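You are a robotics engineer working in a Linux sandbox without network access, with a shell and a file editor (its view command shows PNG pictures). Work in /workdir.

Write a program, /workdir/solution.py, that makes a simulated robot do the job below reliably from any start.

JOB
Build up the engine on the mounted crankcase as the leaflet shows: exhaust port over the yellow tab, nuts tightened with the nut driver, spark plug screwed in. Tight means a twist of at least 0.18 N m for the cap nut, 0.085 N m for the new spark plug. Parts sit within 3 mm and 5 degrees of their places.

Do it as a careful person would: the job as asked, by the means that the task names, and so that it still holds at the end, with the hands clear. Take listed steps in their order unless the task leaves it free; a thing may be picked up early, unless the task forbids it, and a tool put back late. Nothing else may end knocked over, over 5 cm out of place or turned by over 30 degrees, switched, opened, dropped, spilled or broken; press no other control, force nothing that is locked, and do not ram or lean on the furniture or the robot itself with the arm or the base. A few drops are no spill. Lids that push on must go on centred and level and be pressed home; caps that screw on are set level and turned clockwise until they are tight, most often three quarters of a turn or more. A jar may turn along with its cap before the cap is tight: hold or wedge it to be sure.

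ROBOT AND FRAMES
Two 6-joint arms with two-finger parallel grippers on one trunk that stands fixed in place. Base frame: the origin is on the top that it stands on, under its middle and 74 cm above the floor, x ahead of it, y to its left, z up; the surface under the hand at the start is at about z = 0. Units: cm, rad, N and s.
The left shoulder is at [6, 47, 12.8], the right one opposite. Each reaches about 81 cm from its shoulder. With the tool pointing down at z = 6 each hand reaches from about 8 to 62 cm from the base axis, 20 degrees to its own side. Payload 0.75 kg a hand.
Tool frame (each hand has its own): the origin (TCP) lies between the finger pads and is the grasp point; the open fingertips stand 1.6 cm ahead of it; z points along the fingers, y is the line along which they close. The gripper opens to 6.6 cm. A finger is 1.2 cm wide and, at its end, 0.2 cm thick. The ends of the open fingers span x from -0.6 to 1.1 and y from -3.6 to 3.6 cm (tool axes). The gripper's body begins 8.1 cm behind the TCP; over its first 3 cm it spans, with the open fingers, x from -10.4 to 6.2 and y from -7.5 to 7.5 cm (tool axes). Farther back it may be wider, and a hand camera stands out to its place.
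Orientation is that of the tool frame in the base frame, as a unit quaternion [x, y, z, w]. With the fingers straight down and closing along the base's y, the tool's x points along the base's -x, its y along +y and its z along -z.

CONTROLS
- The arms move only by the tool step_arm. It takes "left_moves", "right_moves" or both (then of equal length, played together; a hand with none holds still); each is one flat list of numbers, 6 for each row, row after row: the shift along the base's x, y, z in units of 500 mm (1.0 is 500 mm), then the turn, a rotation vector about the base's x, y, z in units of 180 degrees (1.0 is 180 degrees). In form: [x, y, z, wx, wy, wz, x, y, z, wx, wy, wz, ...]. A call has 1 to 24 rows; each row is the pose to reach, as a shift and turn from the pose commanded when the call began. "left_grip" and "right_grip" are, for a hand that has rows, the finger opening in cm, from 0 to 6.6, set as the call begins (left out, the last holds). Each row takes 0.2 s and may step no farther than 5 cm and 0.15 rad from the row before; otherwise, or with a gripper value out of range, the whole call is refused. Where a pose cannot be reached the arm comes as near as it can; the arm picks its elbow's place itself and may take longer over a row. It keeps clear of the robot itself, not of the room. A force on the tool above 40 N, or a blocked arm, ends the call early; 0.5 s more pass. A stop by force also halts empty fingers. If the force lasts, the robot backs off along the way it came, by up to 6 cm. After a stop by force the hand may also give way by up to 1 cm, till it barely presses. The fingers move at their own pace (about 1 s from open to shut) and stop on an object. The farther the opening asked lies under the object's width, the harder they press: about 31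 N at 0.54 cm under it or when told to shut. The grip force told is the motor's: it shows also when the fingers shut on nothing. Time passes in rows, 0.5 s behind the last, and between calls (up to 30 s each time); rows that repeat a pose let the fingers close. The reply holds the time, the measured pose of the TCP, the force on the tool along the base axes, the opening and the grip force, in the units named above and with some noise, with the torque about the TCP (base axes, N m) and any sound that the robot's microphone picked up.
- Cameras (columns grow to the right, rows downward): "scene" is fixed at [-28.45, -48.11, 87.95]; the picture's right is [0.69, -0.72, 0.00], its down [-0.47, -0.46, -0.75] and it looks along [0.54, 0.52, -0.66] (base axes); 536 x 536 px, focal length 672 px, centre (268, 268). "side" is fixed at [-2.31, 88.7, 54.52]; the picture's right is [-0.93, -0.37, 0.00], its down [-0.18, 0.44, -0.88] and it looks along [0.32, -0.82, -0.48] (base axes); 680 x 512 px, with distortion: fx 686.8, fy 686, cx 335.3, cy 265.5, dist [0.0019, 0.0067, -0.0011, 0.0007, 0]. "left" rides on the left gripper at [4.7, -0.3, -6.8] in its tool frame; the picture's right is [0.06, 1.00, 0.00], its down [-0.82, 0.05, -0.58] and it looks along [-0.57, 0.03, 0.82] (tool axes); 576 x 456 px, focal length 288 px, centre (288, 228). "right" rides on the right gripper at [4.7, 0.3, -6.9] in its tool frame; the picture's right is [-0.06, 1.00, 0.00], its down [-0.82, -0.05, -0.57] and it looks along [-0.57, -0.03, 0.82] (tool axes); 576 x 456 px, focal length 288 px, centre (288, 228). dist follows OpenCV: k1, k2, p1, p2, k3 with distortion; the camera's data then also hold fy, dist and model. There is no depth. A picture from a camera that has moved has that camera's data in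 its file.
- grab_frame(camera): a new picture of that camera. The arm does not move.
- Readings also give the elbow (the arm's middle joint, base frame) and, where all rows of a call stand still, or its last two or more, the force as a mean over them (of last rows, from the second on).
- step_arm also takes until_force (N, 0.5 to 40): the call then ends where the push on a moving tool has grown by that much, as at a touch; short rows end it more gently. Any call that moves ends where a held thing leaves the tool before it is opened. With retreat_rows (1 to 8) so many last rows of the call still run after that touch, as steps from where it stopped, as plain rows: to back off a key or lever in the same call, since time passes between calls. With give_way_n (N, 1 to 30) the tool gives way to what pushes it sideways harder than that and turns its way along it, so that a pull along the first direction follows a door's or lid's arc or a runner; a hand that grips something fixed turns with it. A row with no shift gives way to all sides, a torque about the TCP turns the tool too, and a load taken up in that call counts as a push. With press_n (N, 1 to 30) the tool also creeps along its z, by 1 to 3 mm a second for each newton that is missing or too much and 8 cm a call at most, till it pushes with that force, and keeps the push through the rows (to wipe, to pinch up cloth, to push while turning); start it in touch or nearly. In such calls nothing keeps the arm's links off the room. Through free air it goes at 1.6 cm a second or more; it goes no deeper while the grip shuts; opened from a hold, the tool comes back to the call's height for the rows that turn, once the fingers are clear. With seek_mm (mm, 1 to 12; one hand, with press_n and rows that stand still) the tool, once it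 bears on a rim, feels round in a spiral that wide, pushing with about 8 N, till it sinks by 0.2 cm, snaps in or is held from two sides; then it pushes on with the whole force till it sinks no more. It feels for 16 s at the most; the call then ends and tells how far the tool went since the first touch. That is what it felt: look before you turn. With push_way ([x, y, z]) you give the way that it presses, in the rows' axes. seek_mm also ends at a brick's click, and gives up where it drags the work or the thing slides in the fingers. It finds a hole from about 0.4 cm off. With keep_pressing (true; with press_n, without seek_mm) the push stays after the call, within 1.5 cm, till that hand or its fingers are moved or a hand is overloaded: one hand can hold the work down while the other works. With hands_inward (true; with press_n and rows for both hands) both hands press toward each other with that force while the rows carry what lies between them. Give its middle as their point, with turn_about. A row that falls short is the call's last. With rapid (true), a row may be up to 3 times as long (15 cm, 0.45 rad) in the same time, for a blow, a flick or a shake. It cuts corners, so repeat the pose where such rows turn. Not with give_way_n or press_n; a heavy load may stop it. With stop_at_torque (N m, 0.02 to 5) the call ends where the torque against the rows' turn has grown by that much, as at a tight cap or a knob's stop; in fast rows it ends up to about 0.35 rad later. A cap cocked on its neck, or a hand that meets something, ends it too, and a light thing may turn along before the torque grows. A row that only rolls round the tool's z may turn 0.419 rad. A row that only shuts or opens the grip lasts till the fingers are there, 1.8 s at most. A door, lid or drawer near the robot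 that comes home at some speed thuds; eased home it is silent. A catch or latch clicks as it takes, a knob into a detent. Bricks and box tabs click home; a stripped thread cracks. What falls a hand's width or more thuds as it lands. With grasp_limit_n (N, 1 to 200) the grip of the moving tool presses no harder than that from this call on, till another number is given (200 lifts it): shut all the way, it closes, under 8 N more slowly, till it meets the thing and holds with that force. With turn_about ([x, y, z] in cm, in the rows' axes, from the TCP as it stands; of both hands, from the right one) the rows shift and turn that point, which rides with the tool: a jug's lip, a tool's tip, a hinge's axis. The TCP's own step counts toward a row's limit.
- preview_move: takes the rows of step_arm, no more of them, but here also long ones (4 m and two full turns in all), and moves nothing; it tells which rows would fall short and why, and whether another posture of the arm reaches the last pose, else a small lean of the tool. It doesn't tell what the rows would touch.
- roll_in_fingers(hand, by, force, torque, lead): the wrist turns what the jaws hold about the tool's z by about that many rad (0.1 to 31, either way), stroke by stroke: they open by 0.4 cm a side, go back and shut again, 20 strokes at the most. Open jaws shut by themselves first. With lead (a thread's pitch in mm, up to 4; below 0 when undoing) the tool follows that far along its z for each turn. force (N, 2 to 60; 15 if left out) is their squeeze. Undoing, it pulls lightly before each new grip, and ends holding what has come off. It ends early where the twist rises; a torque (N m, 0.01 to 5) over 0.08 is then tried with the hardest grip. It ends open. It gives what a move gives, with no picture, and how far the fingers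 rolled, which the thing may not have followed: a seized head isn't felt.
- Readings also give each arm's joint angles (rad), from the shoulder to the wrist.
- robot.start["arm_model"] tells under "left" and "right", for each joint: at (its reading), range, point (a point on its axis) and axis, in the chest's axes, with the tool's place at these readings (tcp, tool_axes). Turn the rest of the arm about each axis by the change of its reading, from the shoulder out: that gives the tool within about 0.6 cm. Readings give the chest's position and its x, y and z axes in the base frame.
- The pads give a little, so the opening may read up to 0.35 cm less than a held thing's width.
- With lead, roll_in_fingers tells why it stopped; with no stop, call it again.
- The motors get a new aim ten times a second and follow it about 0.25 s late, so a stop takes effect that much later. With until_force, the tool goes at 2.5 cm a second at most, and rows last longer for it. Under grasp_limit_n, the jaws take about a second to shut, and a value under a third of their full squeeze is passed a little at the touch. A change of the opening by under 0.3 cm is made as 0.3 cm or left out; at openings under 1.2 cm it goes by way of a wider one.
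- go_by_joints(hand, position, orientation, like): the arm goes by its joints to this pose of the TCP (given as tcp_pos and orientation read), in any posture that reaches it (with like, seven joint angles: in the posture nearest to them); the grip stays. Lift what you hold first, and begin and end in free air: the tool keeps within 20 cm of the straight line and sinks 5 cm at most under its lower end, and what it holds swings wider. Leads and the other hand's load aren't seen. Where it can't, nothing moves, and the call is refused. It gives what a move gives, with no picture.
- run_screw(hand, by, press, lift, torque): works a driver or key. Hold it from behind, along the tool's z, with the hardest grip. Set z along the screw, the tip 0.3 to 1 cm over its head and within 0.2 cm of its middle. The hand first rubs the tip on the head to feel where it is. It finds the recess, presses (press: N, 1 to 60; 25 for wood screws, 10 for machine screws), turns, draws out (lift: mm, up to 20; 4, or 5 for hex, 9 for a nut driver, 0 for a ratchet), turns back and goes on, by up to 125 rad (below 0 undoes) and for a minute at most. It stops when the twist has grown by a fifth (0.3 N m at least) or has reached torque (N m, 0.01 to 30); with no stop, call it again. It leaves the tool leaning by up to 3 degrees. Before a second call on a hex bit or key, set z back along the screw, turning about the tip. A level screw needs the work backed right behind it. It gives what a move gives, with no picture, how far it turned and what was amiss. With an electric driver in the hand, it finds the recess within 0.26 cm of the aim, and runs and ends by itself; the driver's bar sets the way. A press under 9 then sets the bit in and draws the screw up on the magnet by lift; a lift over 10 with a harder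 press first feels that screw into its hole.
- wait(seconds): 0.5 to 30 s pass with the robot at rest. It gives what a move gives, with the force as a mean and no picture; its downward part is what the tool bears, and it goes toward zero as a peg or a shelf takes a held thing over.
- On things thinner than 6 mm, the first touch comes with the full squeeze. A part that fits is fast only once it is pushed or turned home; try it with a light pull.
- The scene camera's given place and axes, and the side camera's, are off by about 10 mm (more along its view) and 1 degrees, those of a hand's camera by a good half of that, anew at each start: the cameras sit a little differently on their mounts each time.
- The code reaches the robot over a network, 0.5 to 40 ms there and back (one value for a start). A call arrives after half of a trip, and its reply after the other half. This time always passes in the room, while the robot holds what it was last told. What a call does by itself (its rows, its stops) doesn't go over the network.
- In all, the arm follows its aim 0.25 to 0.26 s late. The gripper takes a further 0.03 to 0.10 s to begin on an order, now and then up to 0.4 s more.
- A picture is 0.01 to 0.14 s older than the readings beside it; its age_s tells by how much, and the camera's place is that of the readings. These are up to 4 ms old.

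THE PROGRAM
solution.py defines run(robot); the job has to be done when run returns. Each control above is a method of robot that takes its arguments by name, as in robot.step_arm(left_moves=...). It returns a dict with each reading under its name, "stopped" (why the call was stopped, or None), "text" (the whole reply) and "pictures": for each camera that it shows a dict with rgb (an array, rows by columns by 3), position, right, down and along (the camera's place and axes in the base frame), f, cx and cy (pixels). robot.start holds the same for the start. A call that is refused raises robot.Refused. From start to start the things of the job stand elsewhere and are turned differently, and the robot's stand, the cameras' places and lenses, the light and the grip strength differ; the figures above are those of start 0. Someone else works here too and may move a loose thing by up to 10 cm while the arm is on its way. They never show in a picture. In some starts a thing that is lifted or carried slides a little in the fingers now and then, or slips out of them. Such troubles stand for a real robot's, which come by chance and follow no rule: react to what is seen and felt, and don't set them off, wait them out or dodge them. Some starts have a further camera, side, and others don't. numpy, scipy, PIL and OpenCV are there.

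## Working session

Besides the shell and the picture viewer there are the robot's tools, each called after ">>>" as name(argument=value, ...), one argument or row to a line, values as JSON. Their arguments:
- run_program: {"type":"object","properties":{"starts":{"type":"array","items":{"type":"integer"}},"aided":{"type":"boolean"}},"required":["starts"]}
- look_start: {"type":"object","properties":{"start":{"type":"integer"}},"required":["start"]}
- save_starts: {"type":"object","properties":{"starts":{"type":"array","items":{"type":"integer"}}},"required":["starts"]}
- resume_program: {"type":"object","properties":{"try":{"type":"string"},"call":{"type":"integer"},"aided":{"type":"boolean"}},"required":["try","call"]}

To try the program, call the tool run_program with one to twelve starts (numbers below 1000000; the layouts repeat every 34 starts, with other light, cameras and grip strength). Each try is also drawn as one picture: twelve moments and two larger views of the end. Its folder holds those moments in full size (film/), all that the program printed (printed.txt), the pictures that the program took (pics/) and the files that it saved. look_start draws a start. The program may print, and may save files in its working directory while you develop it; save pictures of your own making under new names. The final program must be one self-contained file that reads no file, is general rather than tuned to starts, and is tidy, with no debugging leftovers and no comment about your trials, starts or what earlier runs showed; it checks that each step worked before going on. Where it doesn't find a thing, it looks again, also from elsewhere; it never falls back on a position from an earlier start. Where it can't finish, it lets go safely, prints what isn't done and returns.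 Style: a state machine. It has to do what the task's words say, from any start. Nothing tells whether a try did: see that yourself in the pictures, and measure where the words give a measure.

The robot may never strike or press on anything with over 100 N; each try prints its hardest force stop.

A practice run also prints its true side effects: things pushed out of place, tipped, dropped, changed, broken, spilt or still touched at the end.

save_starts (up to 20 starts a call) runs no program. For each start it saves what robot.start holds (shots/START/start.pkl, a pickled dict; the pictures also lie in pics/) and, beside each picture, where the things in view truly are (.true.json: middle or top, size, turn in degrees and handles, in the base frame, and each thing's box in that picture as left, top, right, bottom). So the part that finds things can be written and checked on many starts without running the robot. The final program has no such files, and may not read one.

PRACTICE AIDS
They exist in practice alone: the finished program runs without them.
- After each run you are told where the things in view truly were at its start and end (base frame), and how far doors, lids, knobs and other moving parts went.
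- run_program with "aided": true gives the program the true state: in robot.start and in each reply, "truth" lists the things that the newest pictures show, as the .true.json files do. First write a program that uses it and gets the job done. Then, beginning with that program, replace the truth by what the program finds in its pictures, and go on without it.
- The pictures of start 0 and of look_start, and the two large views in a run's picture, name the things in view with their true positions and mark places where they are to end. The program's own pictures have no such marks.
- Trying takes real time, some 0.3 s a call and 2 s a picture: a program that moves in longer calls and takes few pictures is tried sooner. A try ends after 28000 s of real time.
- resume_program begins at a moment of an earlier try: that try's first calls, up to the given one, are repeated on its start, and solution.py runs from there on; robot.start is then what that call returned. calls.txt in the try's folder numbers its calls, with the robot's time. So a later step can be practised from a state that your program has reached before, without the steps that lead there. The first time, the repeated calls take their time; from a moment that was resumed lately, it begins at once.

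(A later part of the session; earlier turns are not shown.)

```bash
cd /workdir; cat src/c_view.py src/d_calibrate.py src/e_outline.py
```

```text
# ----------------------------------------------------------------------------- pictures

FOCAL, CENTRE, COLUMNS, ROWS = 288.0, vec(287.5, 227.5), 576, 456
TIP_Z, TIP_X = 1.6, 0.35


def camera_pose(picture):
    u, _, vt = np.linalg.svd(np.array([picture["right"], picture["down"], picture["along"]], float).T)
    return Pose(picture["position"], u @ vt)


def project(camera, points):
    local = camera.local(points)
    return FOCAL * local[..., :2] / np.maximum(local[..., 2:], 0.5) + CENTRE


def sample(image, pixels):
    """The image's values at pixel places (rows by columns by 2)."""
    pixels = np.asarray(pixels, np.float32)
    return cv2.remap(image, pixels[..., 0], pixels[..., 1], cv2.INTER_LINEAR, borderMode=cv2.BORDER_REPLICATE)


def finger_edges(width, side):
    """Start and end of a finger's three outer edges as its camera sees them (tool frame)."""
    inner, outer = side * width / 2, side * (width / 2 + 0.11)
    top, low = vec(0.854, inner, TIP_Z), vec(-0.161, inner, TIP_Z)
    back = vec(0.854, outer, TIP_Z)
    along_back, along_low = vec(0.191, side * 0.467, -1), vec(-0.36, side * 0.1, -1)
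    return [(back + 0.15 * along_back, back + 3.0 * along_back),
            (low + 0.2 * (top - low), top + 0.15 * (low - top)),
            (low + 4.5 * along_low, low + 0.2 * along_low)]


class View:
    """A picture of a hand camera, with the arm's posture when it was taken."""

    def __init__(self, arm, picture):
        self.arm, self.width = arm, arm.width
        self.rgb = np.ascontiguousarray(picture["rgb"], np.uint8)
        self.read, self.given = arm.read.moved(-arm.bias), camera_pose(picture)
        self.place()

    def place(self, margin=5):
        """Takes the camera's pose and the fingers' outline from the arm's calibration."""
        self.q = self.arm.ideal_joints(self.given @ self.arm.mount.inv())
        self.tool, self.camera = self.arm.tool_at(self.q), self.arm.camera_at(self.q)
        hidden = np.zeros((ROWS, COLUMNS), np.uint8)
        for side in (-1, 1):
            (back, far_back), _, (far_low, low) = (project(self.arm.camera_on_tool(), np.array(edge))
                                                   for edge in finger_edges(self.width, side))
            knuckle = far_back + 0.15 * (far_back - back)
            outline = [back - 0.06 * (far_back - back), knuckle, knuckle + (side * 200, -12), knuckle + (side * 900, 200),
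                       low + 4 * (far_low - low), low - 0.05 * (far_low - low)]
            cv2.fillPoly(hidden, [np.round(outline).astype(np.int32)], 1)
        self.free = 1 - cv2.dilate(hidden, np.ones((2 * margin + 1,) * 2, np.uint8))
        self.free[[0, 1, -2, -1]] = self.free[:, [0, 1, -2, -1]] = 0

    def project(self, points):
        return project(self.camera, points)

    def shows(self, pixels):
        column, row = np.moveaxis(np.clip(np.round(pixels), 0, (COLUMNS - 1, ROWS - 1)).astype(int), -1, 0)
        return self.free[row, column] > 0

    def rays(self, pixels):
        return unit(np.concatenate([(pixels - CENTRE) / FOCAL, np.ones_like(pixels[..., :1])], -1) @ self.camera.R.T)

    def colours(self, points):
        return sample(self.rgb, self.project(points)[None])[0].astype(float)


def find_edges(image, pixels, normals, reach, polarity=0):
    """How far along each normal the best edge lies, and its contrast. Polarity 1 asks for dark to light."""
    steps = np.arange(-reach - 1.5, reach + 1.6, 0.5)
    along = normals[:, ::-1] * (1, -1)
    profile = sum(sample(image, (pixels + k * along)[:, None] + steps[:, None] * normals[:, None]).astype(np.float32)
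                  for k in (-1, 0, 1)) / 3
    rise = profile[:, 4:] - profile[:, :-4]
    contrast = np.maximum(polarity * rise.mean(-1), 0) if polarity else np.sqrt((rise ** 2).mean(-1))
    left, middle, right = contrast[:, :-2], contrast[:, 1:-1], contrast[:, 2:]
    steps = steps[3:-3]
    score = np.where((middle >= left) & (middle > right), np.sqrt(middle) * np.exp(-0.5 * (steps / reach) ** 2), 0)
    pick = np.arange(len(pixels)), score.argmax(1)
    bend = np.minimum(left[pick] - 2 * middle[pick] + right[pick], -1e-3)
    return steps[pick[1]] + np.clip(0.25 * (left[pick] - right[pick]) / bend, -0.3, 0.3), middle[pick] * (score[pick] > 0)


def image_normals(camera, points, tangents):
    pixels = project(camera, points)
    along = unit(project(camera, points + 0.05 * tangents) - pixels)
    return pixels, along[:, ::-1] * (1, -1)


def pixel_gradient(camera, points):
    """How the pixel of each point moves with the point (n by 2 by 3)."""
    local = camera.local(points)
    depth = np.maximum(local[:, 2], 0.5)[:, None]
    return FOCAL / depth[..., None] * (camera.R.T[:2] - (local[:, :2] / depth)[..., None] * camera.R[:, 2])


# ----------------------------------------------------------------------------- calibration

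CALIBRATION_SPREAD = np.r_[vec(1, 0.7, 0.7, 3, 3, 3) * DEG, [0.6] * 3, [0.5 * DEG] * 3, [0.12] * 3, [0.25 * DEG] * 2]


def table_mask(rgb):
    red, green, blue = np.moveaxis(cv2.GaussianBlur(rgb, (0, 0), 1).astype(np.float32) + 1, -1, 0)
    return ((green > 1.06 * red) & (green < 1.7 * red) & (green > 1.04 * blue) & (green > 50)).astype(np.uint8)


def feature_tracks(views):
    """Spots seen in several views, each as a list of (view, pixel, whether it lies on the table top)."""
    sift, matcher = cv2.SIFT_create(contrastThreshold=0.008, enable_precise_upscale=True), cv2.BFMatcher()
    lens = np.array([[FOCAL, 0, CENTRE[0]], [0, FOCAL, CENTRE[1]], [0, 0, 1]])
    pixels, looks, on_table, parent = [], [], [], {}
    for view in views:
        grey = cv2.cvtColor(view.rgb, cv2.COLOR_RGB2GRAY)
        spots, descriptors = sift.detectAndCompute(grey, cv2.erode(view.free, np.ones((9, 9))))
        room = cv2.distanceTransform(table_mask(view.rgb), cv2.DIST_L2, 3)
        pixels.append(np.array([s.pt for s in spots]))
        looks.append(descriptors)
        on_table.append([room[int(s.pt[1]), int(s.pt[0])] > 1.5 * s.size + 2 for s in spots])

    def root(item):
        while parent.setdefault(item, item) != item:
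            item = parent[item]
        return item

    for a, b in itertools.combinations([k for k in range(len(views)) if len(pixels[k]) > 12], 2):
        pairs = np.array([(m.queryIdx, m.trainIdx) for m, rival in matcher.knnMatch(looks[a], looks[b], k=2)
                          if m.distance < 0.75 * rival.distance])
        if len(pairs) >= 12:
            _, agree = cv2.findEssentialMat(pixels[a][pairs[:, 0]], pixels[b][pairs[:, 1]], lens, cv2.RANSAC, 0.999, 0.8, 300)
            if agree is not None and agree.sum() >= 10:
                for i, j in pairs[agree.ravel() > 0]:
                    parent[root((a, i))] = root((b, j))
    tracks = {}
    for k, i in list(parent):
        tracks.setdefault(root((k, i)), []).append((k, pixels[k][i], on_table[k][i]))
    return [track for track in tracks.values() if len({k for k, _, _ in track}) == len(track)]


def rough_mount(arm, width, image):
    """The shift of the camera on its mount that puts the open fingers' tips where the picture shows them."""
    grey = cv2.GaussianBlur(image[..., 1], (0, 0), 1)
    dark = cv2.morphologyEx((grey < 0.55 * np.median(grey[:150])).astype(np.uint8), cv2.MORPH_OPEN, np.ones((3, 3)))
    labels, tips = cv2.connectedComponents(dark)[1], []
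    for columns in (slice(60, 280), slice(296, 516)):
        half = labels[:, columns]
        rows, cols = np.nonzero(half == 1 + np.bincount(half[300:].ravel(), minlength=2)[1:].argmax())
        if not len(rows):
            raise Trouble("the %s camera does not show the fingers" % arm.side)
        tips.append((columns.start + cols[rows == rows.min()].mean(), rows.min() - 1))
    corners, shift = np.array([(0.854, side * (width / 2 + 0.11), TIP_Z) for side in (-1, 1)]), np.zeros(3)
    for _ in range(4):
        camera = arm.mount.moved(shift)
        shift += np.linalg.lstsq(pixel_gradient(camera, corners).reshape(4, 3), (project(camera, corners) - tips).ravel(),
                                 rcond=None)[0]
    return shift


def fit_mount(arm, outlines):
    """Fits the camera's mount to the fingers' edges in (opening, picture) pairs. Returns its information matrix."""
    arm.calibration[6:12] = np.r_[rough_mount(arm, *outlines[0]), 0, 0, 0]
    for reach in (8, 6, 4, 3, 2, 2):
        camera, H = arm.camera_on_tool(), np.diag(CALIBRATION_SPREAD[6:12] ** -2)
        g = H @ arm.calibration[6:12]
        for (width, image), side in itertools.product(outlines, (-1, 1)):
            inside = project(camera, vec(0.3, side * (width / 2 + 0.6), -0.4))
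            for (start, end), count in zip(finger_edges(width, side), (20, 10, 20)):
                points = np.linspace(start, end, count)
                pixels, normals = image_normals(camera, points, unit(end - start))
                normals *= np.sign(((pixels - inside) * normals).sum(1))[:, None]
                offsets, contrast = find_edges(image, pixels, normals, reach, polarity=1)
                moves = np.einsum("ni,nij->nj", normals, pixel_gradient(camera, points))
                rates = np.c_[-moves, np.cross(moves, points - camera.p)]
                weight = (contrast > 15) * (5 / reach) ** 2 / (1 + (3 * offsets / reach) ** 2)
                H += rates.T * weight @ rates
                g -= rates.T * weight @ offsets
        arm.calibration[6:12] -= np.linalg.solve(H, g)
    return H


def calibrate(arms, views, finger_views):
    """Bundle adjustment of both arms' calibrations. Returns the spots' places and the median miss in pixels."""
    prior = np.diag(np.tile(CALIBRATION_SPREAD ** -2, 2))
    for k, arm in enumerate(arms):
        own = [view for view in views if view.arm is arm]
        outlines = [(own[-1].width, np.percentile([view.rgb for view in own], 60, 0).astype(np.uint8))]
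        outlines += [(view.width, view.rgb) for view in finger_views if view.arm is arm]
        arm.calibration = np.zeros(17)
        arm.learn_bias(own)
        prior[17 * k + 6:17 * k + 12, 17 * k + 6:17 * k + 12] = fit_mount(arm, outlines)
        for view in own:
            view.place()
    spots, flat, seen = [], [], []
    for track in feature_tracks(views):
        across = [np.eye(3) - np.outer(ray, ray) for ray in (views[k].rays(pixel) for k, pixel, _ in track)]
        if np.linalg.eigvalsh(sum(across))[0] > 0.015:
            spot = np.linalg.solve(sum(across), sum(m @ views[k].camera.p for m, (k, _, _) in zip(across, track)))
            if -8 < spot[2] < 30:
                seen += [(k, len(spots), *pixel) for k, pixel, _ in track]
                spots.append(spot)
                flat.append(all(on_table for _, _, on_table in track))
    if len(spots) < 60:
        raise Trouble("the pictures show too little to calibrate the arms")
    spots, flat, seen = np.array(spots), np.array(flat), np.array(seen)
    view_of, spot_of, pixels = seen[:, 0].astype(int), seen[:, 1].astype(int), seen[:, 2:]
    owner = [arms.index(view.arm) for view in views]
    first = np.array([arm.calibration for arm in arms])
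    state = first.copy()
    for step in range(26):
        scale = max(0.6, 20 * 0.7 ** step)
        if step % 6 == 0:
            twists = np.zeros((len(views), 6, 2, 17))
            for twist, view, k in zip(twists, views, owner):
                twist[:, k] = jacobian(lambda c: view.arm.camera_at(view.q, c), state[k])
        miss, by_spot, by_state = np.zeros((len(seen), 2)), np.zeros((len(seen), 2, 3)), np.zeros((len(seen), 2, 34))
        for index, (view, k) in enumerate(zip(views, owner)):
            rows, camera = view_of == index, view.arm.camera_at(view.q, state[k])
            points = spots[spot_of[rows]]
            miss[rows], by_spot[rows] = project(camera, points) - pixels[rows], pixel_gradient(camera, points)
            by_state[rows] = np.concatenate([-by_spot[rows], by_spot[rows] @ skew(points - camera.p)], 2) \
                @ twists[index].reshape(6, 34)
        weight = 2 * (1 + (norm(miss) / scale) ** 2) ** (-0.5 if step < 14 else -1)
        by_spot, by_state, wmiss = by_spot * weight[:, None, None], by_state * weight[:, None, None], miss * weight[:, None]
        spot_h, spot_g, link = np.tile(np.eye(3) * 1e-3, (len(spots), 1, 1)), np.zeros((len(spots), 3)), np.zeros((len(spots), 34, 3))
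        np.add.at(spot_h, spot_of, by_spot.transpose(0, 2, 1) @ by_spot)
        np.add.at(spot_g, spot_of, np.einsum("nij,ni->nj", by_spot, wmiss))
        np.add.at(link, spot_of, by_state.transpose(0, 2, 1) @ by_spot)
        level = flat * (20 / scale) ** 2 / (1 + (4 * spots[:, 2] / scale) ** 2) ** 2
        spot_h[:, 2, 2] += level
        spot_g[:, 2] += level * spots[:, 2]
        spot_h, rates = np.linalg.inv(spot_h), by_state.reshape(-1, 34)
        H = rates.T @ rates + prior - np.einsum("mij,mkj->ik", link @ spot_h, link)
        g = rates.T @ wmiss.ravel() + prior @ (state - first).ravel() - np.einsum("mij,mj->i", link @ spot_h, spot_g)
        change = -np.linalg.solve(H, g)
        state += change.reshape(2, 17)
        spots -= np.einsum("mij,mj->mi", spot_h, spot_g + change @ link)
    for arm, calibration in zip(arms, state):
        arm.calibration = calibration
    for view in views:
        view.place()
    worst = np.zeros(len(spots))
    np.maximum.at(worst, spot_of, norm(miss))
    return spots[worst < 1.0], float(np.median(norm(miss)))


# ----------------------------------------------------------------------------- outlines of things

PITCH, HOLE_R, STUD_R = 2.15, 0.425, 0.345
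CORNERS = np.array([(1, 1, 0), (-1, -1, 0), (-1, 1, 0), (1, -1, 0)]) * PITCH


def line(start, end, gap=0.2):
    """Points and tangents (n by 6) along an edge."""
    start, end = np.array(start, float), np.array(end, float)
    count = max(1, int(round(norm(end - start) / gap)))
    points = start + (end - start) * ((np.arange(count) + 0.5) / count)[:, None]
    return np.c_[points, np.tile(unit(end - start), (count, 1))]


def arc(centre, radius, gap=0.2, start=0.0, end=2 * np.pi):
    count = max(2, int(round(radius * (end - start) / gap)))
    angles = start + (end - start) * (np.arange(count) + 0.5) / count
    out = np.c_[np.cos(angles), np.sin(angles), 0 * angles]
    return np.c_[centre + radius * out, np.cross(Z, out)]


def rectangle(half_x, half_y, z, corner=0.0, gap=0.2):
    edges = []
    for k, (a, b) in enumerate([(half_x, half_y), (half_y, half_x)] * 2):
        side = line((a, corner - b, z), (a, b - corner, z), gap)
        if corner:
            side = np.r_[side, arc(vec(a - corner, b - corner, z), corner, gap, 0, np.pi / 2)]
        edges.append(placed(upright((0, 0, 0), k * np.pi / 2), side))
    return np.concatenate(edges)


def placed(pose, edges):
    return np.c_[pose(edges[:, :3]), edges[:, 3:] @ pose.R.T]


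def rod(centre, radius, low, high, eye, gap=0.2):
    """The two outer edges of an upright cylinder as seen from the eye."""
    toward = (eye - centre) * (1, 1, 0)
    slant = min(radius / norm(toward), 1.0)
    edges = [centre + radius * (slant * unit(toward) + side * np.sqrt(1 - slant ** 2) * np.cross(Z, unit(toward)))
             for side in (-1, 1)]
    return np.concatenate([line(edge + low * Z, edge + high * Z, gap) for edge in edges])


def behind_box(points, eye, low, high):
    """Which points a box hides from the eye."""
    with np.errstate(divide="ignore", invalid="ignore"):
        a, b = (np.array(low) - points) / (eye - points), (np.array(high) - points) / (eye - points)
    enter, leave = np.nanmax(np.minimum(a, b), 1), np.nanmin(np.maximum(a, b), 1)
    return (enter < leave) & (leave > 0) & (enter < 1)


def behind_rod(points, eye, centre, radius, low, high):
    """Which points an upright cylinder hides from the eye."""
    ray, start = eye - points, points - centre
    a, b, c = (ray[:, :2] ** 2).sum(1) + 1e-9, (ray[:, :2] * start[:, :2]).sum(1), (start[:, :2] ** 2).sum(1) - radius ** 2
    root = np.sqrt(np.maximum(b * b - a * c, 0))
    rise = np.where(abs(ray[:, 2]) < 1e-6, 1e-6, ray[:, 2])
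    caps = (low - start[:, 2]) / rise, (high - start[:, 2]) / rise
    enter, leave = np.maximum((-b - root) / a, np.minimum(*caps)), np.minimum((root - b) / a, np.maximum(*caps))
    return (enter < leave) & (leave > 0.003) & (enter < 1)


def match_outline(view, outline, pose, reach, hidden=None):
    """The outline's visible points with their normals in the picture, and the edges found along these."""
    edges = placed(pose, outline(pose.local(view.camera.p)))
    pixels, normals = image_normals(view.camera, edges[:, :3], edges[:, 3:])
    shown = view.shows(pixels) & view.shows(pixels + reach * normals) & view.shows(pixels - reach * normals)
    if hidden is not None:
        shown &= ~hidden(edges[:, :3], view.camera.p)
    if not shown.any():
        return edges[:0, :3], normals[:0], np.zeros(0), np.zeros(0)
    return (edges[shown, :3], normals[shown], *find_edges(view.rgb, pixels[shown], normals[shown], reach))


def fit_outline(views, outline, pose, spread, reaches=(6, 4, 2.5, 2), hidden=None):
    """Moves a thing's pose till its outline lies on the edges in the views.

    outline(eye) gives the edges in the thing's own frame; spread is how far the pose may be off (shifts and turns
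    along the base's axes). Returns the pose and the share of the outline that the pictures bear out.
    """
    first, stiffness, share = pose, np.maximum(spread, 1e-5) ** -2.0, 0.0
    for reach in reaches:
        rates, offsets, strong = [], [], []
        for view in views:
            points, normals, found, contrast = match_outline(view, outline, pose, reach, hidden)
            moves = np.einsum("ni,nij->nj", normals, pixel_gradient(view.camera, points))
            rates.append(np.c_[moves, np.cross(points - pose.p, moves)])
            offsets.append(found)
            strong.append(np.clip((contrast - 4) / 12, 0, 1))
        rates, offsets, strong = map(np.concatenate, (rates, offsets, strong))
        if len(offsets) < 12:
            return first, 0.0
        change, drift = np.zeros(6), first.to(pose)
        for scale in (reach, reach / 2, reach / 3, reach / 4):
            weight = strong / (1 + ((offsets - rates @ change) / scale) ** 2) ** 2 / max(scale, 1) ** 2
            change = np.linalg.solve(rates.T * weight @ rates + np.diag(stiffness), rates.T * weight @ offsets - stiffness * drift)
        pose = pose.moved(change[:3], change[3:])
        share = float(np.mean(strong * (abs(offsets - rates @ change) < 1.0)))
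    return pose, share
```

```bash
cd /workdir; cat src/f_things.py src/h_plan.py src/k_job.py dev/harness.py dev/x1.py build.py dev/off.py
```

```text
# ----------------------------------------------------------------------------- the things of the job
# Each thing's frame has its origin in the middle of its underside and z along its axis.

DECK, PISTON_TOP, STUD_TOP, PLATE_TOP = 9.8, 12.5, 17.6, 0.8
GASKET, BARREL, HEAD_PLATE, HEAD = 0.2, 5.4, 1.28, 2.58
BARREL_SEAT = DECK + GASKET
HEAD_SEAT = BARREL_SEAT + BARREL + GASKET
NUT_SEAT = HEAD_SEAT + HEAD_PLATE


def flange(half, z, bore, corner=0.6):
    return np.concatenate([rectangle(half, half, z, corner), arc(z * Z, bore)] + [arc(c + z * Z, HOLE_R) for c in CORNERS])


def crankcase_outline(eye):
    edges = np.concatenate([rod(c, STUD_R, DECK + 0.5, STUD_TOP - 0.2, eye, 0.25) for c in CORNERS]
                           + [arc(c + STUD_TOP * Z, STUD_R - 0.03) for c in CORNERS]
                           + [rectangle(3.0, 3.0, DECK, 0.6, 0.3), arc(PISTON_TOP * Z, 2.0),
                              rectangle(5.75, 7.0, PLATE_TOP, gap=0.5)])
    hidden = behind_rod(edges[:, :3], eye, vec(0, 0, 0), 1.95, DECK, PISTON_TOP - 0.05)
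    for low, high in CRANKCASE_BOXES[1:]:
        hidden |= behind_box(edges[:, :3], eye, np.add(low, 0.2), np.subtract(high, 0.2))
    for c in CORNERS:
        hidden |= behind_rod(edges[:, :3], eye, c, STUD_R - 0.08, DECK, STUD_TOP - 0.05)
    return edges[~hidden]


CRANKCASE_BOXES = [((-5.8, -7, 0), (5.8, 7, PLATE_TOP)), ((-3.9, -3.1, 0), (3.9, 3.1, 7.5)), ((-3, -3, 0), (3, 3, DECK)),
                   ((-4.7, -1.5, 8), (-3, 1.5, 9.6)), ((-4.1, 3, 1.5), (4.1, 6.6, 9.1)), ((-0.6, 6, 4.5), (0.6, 8.2, 5.7)),
                   ((-2.7, -5.9, 2.4), (2.7, -3, 7.8)), ((-0.9, -7.6, 4.2), (0.9, -5, 6))]
BASE_GASKET_EDGES, HEAD_GASKET_EDGES = flange(2.95, GASKET, 2.14, 0.55), flange(2.95, GASKET, 2.04, 0.55)
BARREL_EDGES = flange(3.0, BARREL, 2.04)


def head_outline(eye):
    fins = np.concatenate([line((1.5, side * 0.78, HEAD), (2.9, side * 0.78, HEAD)) for side in (-1, 1)])
    edges = np.concatenate([rectangle(3.0, 3.0, HEAD_PLATE, 0.65), arc(HEAD * Z, 1.32), arc(HEAD * Z, 0.68)]
                           + [arc(c + HEAD_PLATE * Z, HOLE_R) for c in CORNERS]
                           + [placed(upright((0, 0, 0), k * np.pi / 2), fins) for k in range(4)])
    return edges[~(behind_box(edges[:, :3], eye, (-3.1, -0.8, 1), (3.1, 0.8, HEAD - 0.1))
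                   | behind_box(edges[:, :3], eye, (-0.8, -3.1, 1), (0.8, 3.1, HEAD - 0.1)))]


class Thing:
    """Something on the table: its outline for the cameras, its boxes for the planner, and where it is."""

    def __init__(self, name, outline, boxes):
        self.name, self.outline, self.boxes, self.pose = name, outline, boxes, None


class Part(Thing):
    """A square part that goes over the four studs."""

    def __init__(self, name, outline, boxes, seat, grip_height, width, squeeze, turns):
        super().__init__(name, outline, boxes)
        self.seat, self.grip_height, self.width, self.squeeze, self.turns = seat, grip_height, width, squeeze, turns


def base_gasket_outline(eye):
    return BASE_GASKET_EDGES


def head_gasket_outline(eye):
    return HEAD_GASKET_EDGES


def barrel_outline(eye):
    return BARREL_EDGES


def make_parts():
    """The parts in the leaflet's order. The barrel's exhaust port is on its -x side, like the crankcase's tab."""
    sheet = [((-2.95, -2.95, 0), (2.95, 2.95, GASKET))]
    return [Part("base gasket", base_gasket_outline, sheet, DECK, -0.35, 5.9, 12, 4),
            Part("barrel", barrel_outline, [((-3, -3, 0), (3, 3, BARREL)), ((-4.1, -1.4, 0.5), (-3, 1.4, 3))],
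                 BARREL_SEAT, 3.2, 6.0, 200, 1),
            Part("head gasket", head_gasket_outline, sheet, HEAD_SEAT - GASKET, -0.35, 5.9, 12, 4),
            Part("head", head_outline, [((-3, -3, 0), (3, 3, HEAD))], HEAD_SEAT, 0.6, 6.0, 200, 4)]


# ----------------------------------------------------------------------------- keeping clear


def box_points(low, high, gap=2.0):
    axes = [np.linspace(a, b, 2 + int((b - a) / gap)) for a, b in zip(low, high)]
    points = np.array(list(itertools.product(*axes)))
    return points[np.any((points == low) | (points == high), 1)]


HAND_BODY = np.concatenate([box_points((-2.6, -7.5, -10.2), (2.6, 7.5, -8.1)), box_points((3, -1.2, -9), (6.3, 1.2, -6.9)),
                            box_points((-10.4, -2.5, -14), (-3.5, 2.5, -10.3), 2.6),
                            box_points((-3.5, -3.3, -22), (3.5, 3.3, -10), 4)])
FINGER_SECTIONS = [(0, 0.85, 0.11), (0.5, 0.95, 0.35), (1.1, 1.06, 0.62), (2, 1.24, 1.05), (3, 1.45, 1.5),
                   (4.2, 2.0, 2.1), (5.6, 2.6, 3.0), (7.5, 1.8, 3.0)]
ROBOT_BOXES = [(Pose(), (-5, -5, 0), (5, 5, 4.8)), (Pose(), (-4, -3.6, 0), (3.6, 3.6, 11)),
               (Pose((0, 0, 8), turn(-0.38 * Y)), (-2.4, -2.2, 0), (2.4, 2.2, 70))] \
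    + [box for y in (-47, 47) for box in ((Pose((6, y, 0)), (-10.5, -10.5, 0), (10.5, 10.5, 1.5)),
                                          (Pose((6, y, 0)), (-6.5, -6.5, 0), (6.5, 6.5, 16)))]


def finger_points(width):
    return np.array([(x, side * (width / 2 + y), TIP_Z - back) for back, top, thick in FINGER_SECTIONS
                     for x in np.linspace(-0.16 - 0.36 * min(back, 6), top, 3) for y in (0.1 * back, thick) for side in (-1, 1)])


class Room:
    """The obstacles at one moment, as boxes."""

    def __init__(self, boxes):
        self.R = np.array([pose.R for pose, _, _ in boxes])
        self.centre = np.array([pose(np.add(low, high) / 2) for pose, low, high in boxes])
        self.half = np.array([np.subtract(high, low) / 2 for _, low, high in boxes])

    def distance(self, points):
        """From each point to the nearest box; below zero inside."""
        beyond = abs((points - self.centre[:, None]) @ self.R) - self.half[:, None]
        return (norm(np.maximum(beyond, 0)) + np.minimum(beyond.max(-1), 0)).min(0)

    def gaps(self, arm, tool, width):
        """How clear the fingers are, and how clear the hand's body and the forearm."""
        elbow, wrist, _ = arm.links(arm.joints_for(tool))
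        body = tool(HAND_BODY)
        return (self.distance(tool(finger_points(width))).min(),
                min(self.distance(body).min(), body[:, 2].min(), self.distance(np.linspace(wrist, elbow, 8)[:6]).min() - 4))

    def clearance(self, arm, tool, width, load=None):
        points = tool(finger_points(width) if load is None else np.r_[finger_points(width), load])
        return min(self.gaps(arm, tool, width)[1], self.distance(points).min(), points[:, 2].min())


def hand_at(point, yaw, pitch=0.0, lean=0.0):
    """The tool pose that has the middle of the fingertips at a point."""
    R = pointing_down(yaw, pitch, lean)
    return Pose(point - R @ vec(TIP_X, 0, TIP_Z), R)


def strain(arm, tool):
    """Zero in an easy posture, growing toward the joints' limits, and infinite beyond them."""
    q = arm.joints_for(tool)
    room = np.minimum(q - JOINT_LOW, JOINT_HIGH - q)
    return np.inf if room.min() < 0 else float((np.maximum(1 - room / 0.35, 0) ** 2).sum())


def route(arm, room, goal, width, load=None):
    """Poses from the hand's place to the goal: straight up, through free air by the joints, and straight down."""
    start, best = arm.tool, None
    lifts = (0, 2, 4, 7, 10, 14, 18, 22, 26)
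    ups, downs = ([pose for pose in (end.raised(h) for h in lifts) if arm.reaches(pose) or pose.p[2] == end.p[2]]
                  for end in (start, goal))
    ups, downs = (sorted(poses, key=lambda pose: room.clearance(arm, pose, width, load) < 1.5)[:6] for poses in (ups, downs))
    for arch in (0, 8, 16):
        for up, down in sorted(itertools.product(ups, downs), key=lambda pair: pair[0].p[2] + pair[1].p[2]):
            stops = [arm.joints_for(up), arm.joints_for(down)]
            if arch:
                middle = arm.tool_at(np.mean(stops, 0)).raised(arch)
                middle = middle.moved(0.6 * arch * unit((arm.shoulder - middle.p) * (1, 1, 0)))
                if not arm.reaches(middle):
                    continue
                stops.insert(1, arm.joints_for(middle))
            least = np.inf
            for a, b in zip(stops, stops[1:]):
                for q in np.linspace(a, b, 3 + int(abs(b - a) @ vec(22, 20, 15, 8, 8, 5))):
                    least = min(least, room.clearance(arm, arm.tool_at(q), width, load))
                    if best and least < best[0]:
                        break
            if best is None or least > best[0]:
                best = least, [arm.tool_at(q) for q in stops]
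            if least >= 1.5:
                return best[1]
    if best is None or best[0] < 0.4:
        raise Trouble("the %s arm has no clear way" % arm.side)
    return best[1]


# ----------------------------------------------------------------------------- the job

SURVEY = [(37, 44, 30, 90, -5, 0), (29, 17, 30, 80, 25, 0), (17, 22, 30, 40, 25, 0), (28, 33, 30, -30, -5, -15),
          (30, 36, 30, -90, 25, 15), (16, 13, 30, 160, -5, 0), (38, 16, 30, 180, 25, 15), (35, 25, 30, 180, 25, 0)]


class Job:
    """What the robot knows, and the skills that it works with."""

    def __init__(self, robot):
        self.arms = [Arm(robot, "left"), Arm(robot, "right")]
        self.views, self.finger_views = [], []
        self.crankcase = Thing("crankcase", crankcase_outline, CRANKCASE_BOXES + [((-2.55, -2.55, 0), (2.55, 2.55, STUD_TOP))])
        self.parts = make_parts()
        self.others = []
        self.seen_by = {}
        self.held = None

    def things(self):
        return [self.crankcase] + self.parts + self.others

    def room(self, *ignored):
        return Room(ROBOT_BOXES + [(thing.pose, low, high) for thing in self.things() for low, high in thing.boxes
                                   if thing.pose is not None and thing not in ignored])

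    def park(self, arm):
        goal = Pose((30, -49 * arm.sign, 31), pointing_down(0))
        if norm(arm.tool.p - goal.p) > 3:
            self.travel(arm, goal)

    def travel(self, arm, goal, grip=None, held=None):
        """Takes the hand to a pose on a clear way. held is the thing in the hand and its pose in the tool's frame."""
        if abs(goal.p[1]) < 32:
            self.park(self.arms[arm.side == "left"])
        load = held and held[1](np.concatenate([box_points(low, high) for low, high in held[0].boxes]))
        stops = route(arm, self.room(*(held or ())[:1]), goal, max(arm.width, grip or 0), load)
        if norm(stops[0].p - arm.tool.p) > 0.5 and arm.glide(stops[0], 3):
            raise Trouble("the %s arm was stopped on its way up" % arm.side)
        for stop in stops[1:]:
            arm.swing(stop, grip)
        if norm(stops[-1].p - goal.p) > 0.5 and arm.glide(goal, 2.5):
            raise Trouble("the %s arm was stopped on its way down" % arm.side)

    def survey(self):
        for arm in self.arms:
            arm.anchor()
        for arm in self.arms:
            arm.swing(Pose((30, -49 * arm.sign, 31), pointing_down(0)), OPEN)
        for arm in self.arms:
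            for k, (x, y, z, yaw, pitch, lean) in enumerate(SURVEY):
                mirror = -arm.sign
                arm.swing(Pose((x, mirror * y, z), pointing_down(mirror * yaw * DEG, pitch * DEG, mirror * lean * DEG)))
                self.views.append(arm.look())
                if k == 0:
                    arm.set_grip(2.0)
                    self.finger_views.append(arm.look())
                    arm.set_grip(OPEN)
            arm.swing(Pose((30, -49 * arm.sign, 31), pointing_down(0)))
        self.spots, miss = calibrate(self.arms, self.views, self.finger_views)
        return miss

    def viewpoint(self, arm, point, yaw, distance=15.0, pitches=(15, 0, 28, -12, -25), turns=(0, 20, -20, 45, -45, 90, -90, 135, -135, 180)):
        """A clear pose from which the arm's camera sees the point, with the hand as near to the yaw as may be."""
        room = self.room()
        for farther, aside, pitch in itertools.product((0, 4, 9), turns, pitches):
            R = pointing_down(yaw + aside * DEG, pitch * DEG)
            tool = Pose(point - R @ arm.camera_on_tool()((distance + farther) * unit(vec(0, -0.3, 1))), R)
            if strain(arm, tool) < 0.5 and room.clearance(arm, tool, OPEN) > 1.5:
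                return tool
        return None

    def look_at(self, arm, point, yaw, **options):
        tool = self.viewpoint(arm, point, yaw, **options)
        if tool is None:
            raise Trouble("the %s hand finds no place to look from" % arm.side)
        self.travel(arm, tool, OPEN)
        return arm.look()

    def measure_crankcase(self):
        close = []
        for arm in self.arms:
            point = self.crankcase.pose((0, 0, 14.5))
            outward = np.arctan2(*(point - arm.shoulder)[1::-1])
            for aside, pitches in ((0, (-10, -25)), (60, (10, -10, -25)), (120, (25, 35)), (-60, (-10, -25)), (-120, (25, 35))):
                tool = self.viewpoint(arm, point, outward + aside * DEG, 15, pitches, (0, -15 * np.sign(aside), -30 * np.sign(aside)))
                if tool is not None:
                    self.travel(arm, tool, OPEN)
                    close.append(arm.look())
        self.views += close
        self.spots, miss = calibrate(self.arms, self.views, self.finger_views)
        self.crankcase.pose, share = fit_outline(close, crankcase_outline, self.crankcase.pose,
                                                 vec(1, 1, 0.1, 0.002, 0.002, 0.1), (10, 8, 6, 4, 3, 2))
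        for arm in self.arms:
            self.seen_by[arm.side], share = fit_outline([view for view in close if view.arm is arm], crankcase_outline,
                                                        self.crankcase.pose, vec(0.2, 0.2, 0.2, 0.003, 0.003, 0.02), (3, 2, 2))
            trace("crank", arm.side, len([v for v in close if v.arm is arm]), self.seen_by[arm.side].p, turn_of(self.seen_by[arm.side].R) / DEG, share, miss)

    # parts

    def seat_poses(self, arm, part):
        return [self.seen_by[arm.side] @ upright(part.seat * Z, k * np.pi / 2) for k in range(part.turns)]

    def plan_part(self, part):
        """The best (arm, part in the tool's frame, seat) with which one hand takes the part to its seat."""
        room, plans = self.room(part), []
        for arm, k, pitch in itertools.product(self.arms, range(4), (0, -12, 12, -24, 24, -35)):
            tool = hand_at(part.pose(part.grip_height * Z), part.pose.yaw + k * np.pi / 2, pitch * DEG)
            cost = abs(pitch) / 30 + strain(arm, tool) + strain(arm, tool.raised(5))
            if cost == np.inf:
                continue
            gaps = np.min([room.gaps(arm, tool.raised(h), OPEN) for h in (0, 1.5, 4, 8)], 0)
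            if gaps[0] < 0.15 or gaps[1] < 0.8:
                continue
            cost += 2 * max(0, 1 - gaps[1] / 2.5)
            grasp = tool.inv() @ part.pose
            for seat in self.seat_poses(arm, part):
                low = seat @ grasp.inv()
                high = low.raised(STUD_TOP + 2.5 - part.seat)
                total = cost + 2 * strain(arm, high) + strain(arm, low)
                if total < np.inf and room.gaps(arm, low, OPEN)[1] > 0.6:
                    plans.append((total, arm, grasp, seat))
        trace("plans", part.name, len(plans))
        return min(plans, key=lambda plan: plan[0])[1:] if plans else None

    def take_part(self, part):
        arm, grasp, seat = self.plan_part(part)
        view = self.look_at(arm, part.pose((0, 0, part.boxes[0][1][2])), (part.pose @ grasp.inv()).yaw + np.pi)
        part.pose, share = fit_outline([view], part.outline, part.pose, vec(1, 1, 0.2, 0.002, 0.002, 0.1), (12, 8, 6, 4, 2.5, 2))
        trace("seen", part.name, arm.side, part.pose.p, part.pose.yaw / DEG, share)
        tool = part.pose @ grasp.inv()
        above = tool.raised(part.boxes[0][1][2] - part.grip_height + 0.8)
        self.travel(arm, above, OPEN)
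        trace("settled", arm.settle(above, TIP_Z, 0.08, 0.3))
        arm.glide(tool, 1.0)
        trace("settled", arm.settle(tool, TIP_Z, 0.12, 0.12))
        arm.set_grip(0, part.squeeze)
        grasp = arm.tool.inv() @ part.pose
        trace("width", arm.width, arm.reply[arm.side + "_finger_force"])
        arm.glide(arm.tool.raised(4), 1.0)
        return arm, self.grasp_seen(arm, part, grasp), seat

    def grasp_seen(self, arm, part, grasp):
        view = arm.look()
        pose, share = fit_outline([view], part.outline, view.tool @ grasp, vec(0.3, 0.3, 0.3, 0.05, 0.05, 0.05), (12, 8, 6, 4, 2.5, 2))
        d = (view.tool @ grasp).to(pose)
        trace("in hand", d[:3], d[3:] / DEG, share, arm.width)
        return view.tool.inv() @ pose

    def set_part(self, arm, part, grasp, seat):
        gap = STUD_TOP - part.seat
        self.travel(arm, (seat @ grasp.inv()).raised(gap + 1.8), held=(part, grasp))
        grasp = self.grasp_seen(arm, part, grasp)
        low = seat @ grasp.inv()
        for attempt in range(4):
            arm.glide(low.raised(gap + 0.35), 0.8)
            trace("settled", arm.settle(low.raised(gap + 0.35), grasp.p[2], 0.035, 0.15, 0.6 * DEG))
            stop = arm.glide(low.raised(gap - 0.7), 0.3, rest=1)
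            miss = (arm.tool @ grasp).to(seat)
            trace("entered", -miss[2] - gap, miss[:2], miss[3:] / DEG, arm.force, stop)
            if -miss[2] < gap - 0.35:
                break
            arm.glide(low.raised(gap + 1), 0.8)
            grasp = self.grasp_seen(arm, part, grasp)
            low = seat @ grasp.inv()
        end = max(0.0, 0.35 - part.grip_height)
        for h in np.linspace(gap - 0.7, end, 2 + int(gap / 2))[1:]:
            stop = arm.glide(low.raised(h), 0.6)
            miss = (arm.tool @ grasp).to(seat)
            trace("down", h, -miss[2], miss[:2], miss[3:] / DEG, arm.force, stop)
        arm.set_grip(OPEN, 200)
        part.pose = seat
        arm.glide(arm.tool.raised(gap + 2 - part.grip_height), 1.5)
        arm.look()
"""development harness: call counting, tracing, snapshots"""
import sys,os,pickle,time,importlib.util,traceback,json,gzip
import numpy as np
np.set_printoptions(suppress=True,linewidth=200,precision=2)
sys.path[:0]=['/workdir','/workdir/dev']
class Proxy:
    def __init__(s,robot,n=0): s._r=robot; s.start=robot.start; s.Refused=robot.Refused; s.n=n; s.truth={}; s.t=robot.start.get('time',0); s.f=open('log.txt','w'); s.note(robot.start); s.t0=time.time()
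    def note(s,o):
        s.t=o.get('time',s.t)
        if o.get('truth'): s.last_truth=o['truth']
    def __getattr__(s,name):
        fn=getattr(s._r,name)
        def call(**a):
            s.n+=1; o=fn(**a); s.note(o)
            if name not in('step_arm','grab_frame','go_by_joints') or o.get('stopped'):
                extra=[l for l in o['text'].split('\n') if not l.startswith(('left','right','chest','time'))]
                s.trace('  >',name,{k:v for k,v in a.items() if 'moves' not in k},'|',o.get('stopped'),'|',' '.join(extra)[:400])
            elif 'sound' in o['text']: s.trace('  > sound',[l for l in o['text'].split('\n') if 'sound' in l])
            return o
        return call
    def trace(s,*a):
        print('[%d %.0fs]'%(s.n,s.t),*[round(float(x),3) if isinstance(x,(float,np.floating)) else x for x in a],file=s.f,flush=True)
def load_module():
    import build,types
    m=types.ModuleType('eng'); sys.modules['eng']=m; src=build.source(); open('eng_used.py','w').write(src); exec(compile(src,os.path.abspath('eng_used.py'),'exec'),m.__dict__); return m
def snapshot(job,rob,name):
    for a in job.arms: a.robot=None
    try: pickle.dump((job,rob.n),open(f'snap_{name}.pkl','wb'))
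    finally:
        for a in job.arms: a.robot=rob
    rob.trace('SNAP',name,'call',rob.n,'real %.0f'%(time.time()-rob.t0))
def restore(robot,path):
    job,n=pickle.load(open(path,'rb')); rob=Proxy(robot,n)
    for a in job.arms: a.robot=rob
    return job,rob
def start_number(): return int(os.getcwd().split('start')[-1].split('_')[0].split('/')[0])
def true_things(n):
    import glob
    T={}
    for f in glob.glob(f'/workdir/shots/{n%34}/pics/*.true.json'):
        for t in json.load(open(f))['things']: T[t['name'],tuple(t['centre'])]=t
    return list(T.values())
from harness import *
def from_truth(E,job,T,n):
    DEG=E.DEG; seen=set()
    for t in T:
        key=(t['name'],round(t['centre'][0]),round(t['centre'][1]))
        if key in seen: continue
        seen.add(key)
        nm=t['name']; p=E.upright(np.r_[t['centre'][:2],t['foot_top_z'][0]],t['yaw']*DEG); sz=np.array(t['size'])
        if 'base gasket' in nm: job.parts[0].pose=p
        elif 'barrel' in nm: job.parts[1].pose=p@E.upright((0,.55,0),np.pi/2)
        elif 'head gasket' in nm: job.parts[2].pose=p
        elif 'cylinder head' in nm: job.parts[3].pose=p
        else:
            th=E.Thing(nm,None,[((-sz[0]/2,-sz[1]/2,0),(sz[0]/2,sz[1]/2,t['foot_top_z'][1]-t['foot_top_z'][0]))]); th.pose=p; th.truth=t
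            if 'rest' in nm: th.boxes=[((-8.5,-4,0),(8.5,4,.6))]
            if 'plug' in nm: th.boxes=[((-2.9,-2.9,0),(2.9,2.9,1.9))]
            if 'leaflet' in nm: th.pose=p@E.Pose((0,-9.65,0),E.turn(-33*DEG*E.X)); th.boxes=[((-21,0,0),(21,15,32))]
            job.others.append(th)
    job.crankcase.pose=E.upright(np.r_[pickle.load(open('/workdir/dev/crank.pkl','rb'))[n%34],0])
def run(robot):
    E=load_module(); rob=Proxy(robot); E.trace=rob.trace; job=E.Job(rob); n=start_number()
    T=list(true_things(n)); g=E.Arm.look
    def look(s):
        v=g(s); T.extend(t for t in getattr(rob,'last_truth',[]) if not any(u['name']==t['name'] and abs(u['centre'][0]-t['centre'][0])+abs(u['centre'][1]-t['centre'][1])<1 for u in T)); return v
    E.Arm.look=look
    rob.trace('miss',job.survey()); E.Arm.look=g
    from_truth(E,job,T,n)
    best=max((E.fit_outline(job.views,E.crankcase_outline,job.crankcase.pose.moved((dx,dy,0)),E.vec(1,1,0,0,0,.1),(10,7,4,2)) for dx in(-1,0,1) for dy in(-1,0,1)),key=lambda r:r[1])
    job.crankcase.pose=best[0]; rob.trace(best[0].p,best[1])
    snapshot(job,rob,'survey')
    job.measure_crankcase(); snapshot(job,rob,'crank')
    for k,part in enumerate(job.parts):
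        arm,grasp,seat=job.take_part(part); snapshot(job,rob,f'took{k}')
        job.set_part(arm,part,grasp,seat); snapshot(job,rob,f'set{k}')
import glob,sys
def source(): return ''.join(open(f).read() for f in sorted(glob.glob('/workdir/src/[a-z]_*.py')))
if __name__=='__main__':
    open('/workdir/dev/eng.py','w').write(source())
    if 'final' in sys.argv: open('/workdir/solution.py','w').write(source())
import pickle,sys,time,types
sys.path[:0]=['/workdir','/workdir/dev']
from eng import *
from mont import mont
np.set_printoptions(suppress=True,linewidth=220,precision=2)
def oldrun(run):
    st=int(run.split('start')[1]); start=pickle.load(open(f'/workdir/shots/{st}/start.pkl','rb'))
    rob=types.SimpleNamespace(start=start); arms=[Arm(rob,s) for s in('left','right')]; V=[]
    for e in pickle.load(open(f'/workdir/runs/{run}/log.pkl','rb')):
        if e['kind']=='pic' and e['cam'] in('left','right'):
            a=arms[e['cam']=='right']; a.take_readings(e['o']); v=View(a,e['pic']); v.tag=e.get('tag'); V.append(v)
    for a in arms: a.width=6.59
    return arms,V
def show_cal(arms):
    for a in arms:
        c=a.calibration; print('  off',c[:6]/DEG,'mount',a.camera_on_tool().p,c[9:12]/DEG,'base',c[12:15],c[15:]/DEG)
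def draw(view,outline,pose,scale=3,half=70,hidden=None,reach=2):
    pts,n,off,con=match_outline(view,outline,pose,reach,hidden)
    uv=view.project(pts); c=(uv.min(0)+uv.max(0))/2 if len(uv) else view.project(pose.p)
    M=np.array([[scale,0,scale*(half-c[0])],[0,scale,scale*(half-c[1])]])
    im=cv2.warpAffine(view.rgb[...,::-1],M,(int(2*half*scale),)*2,flags=cv2.INTER_CUBIC)
    for p,o,k in zip(uv@M[:,:2].T+M[:,2],off,con):
        cv2.circle(im,tuple(int(x) for x in np.round(p*8)),8,(0,255,0) if abs(o)<1 and k>10 else (0,0,255),-1,cv2.LINE_AA,3)
    return im
def shape_fit(views,make,par,pose,spread,names=None,reaches=(5,3,2,2,2),psd=.3):
    """fit pose and shape parameters"""
    par=np.array(par,float); p0=par.copy(); first=pose
    for reach in reaches:
        A=[];b=[];w=[]
        for v in views:
            eye=pose.local(v.camera.p); E,keep=make(par,eye,None)
            W=placed(pose,E); uv,n=image_normals(v.camera,W[:,:3],W[:,3:]); ok=v.shows(uv)&keep
            if not ok.any(): continue
            off,con=find_edges(v.rgb,uv[ok],n[ok],reach)
            mv=np.einsum('ni,nij->nj',n[ok],pixel_gradient(v.camera,W[ok,:3]))
            S=[(mv*((make(par+1e-4*e,eye,None)[0][ok,:3]-E[ok,:3])@pose.R.T)).sum(1)/1e-4 for e in np.eye(len(par))]
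            A.append(np.c_[mv,np.cross(W[ok,:3]-pose.p,mv),np.array(S).T]); b.append(off); w.append(np.clip((con-4)/12,0,1))
        A,b,w=map(np.concatenate,(A,b,w)); st=np.r_[np.maximum(spread,1e-5)**-2.,np.ones(len(par))/psd**2]; x=np.zeros(A.shape[1])
        for sc in(reach,reach/2,reach/3,reach/4):
            ww=w/(1+((b-A@x)/sc)**2)**2; x=np.linalg.solve(A.T*ww@A+np.diag(st),A.T*ww@b-st*np.r_[first.to(pose),par-p0])
        pose=pose.moved(x[:3],x[3:6]); par+=x[6:]
    print('pose',pose.p,turn_of(pose.R)/DEG,'share',np.mean(w*(abs(b-A@x)<1)).round(2),dict(zip(names or range(99),par.round(3).tolist())))
    return par,pose
def load(run): return pickle.load(open(f'/workdir/runs/{run}/cal.pkl','rb'))
```

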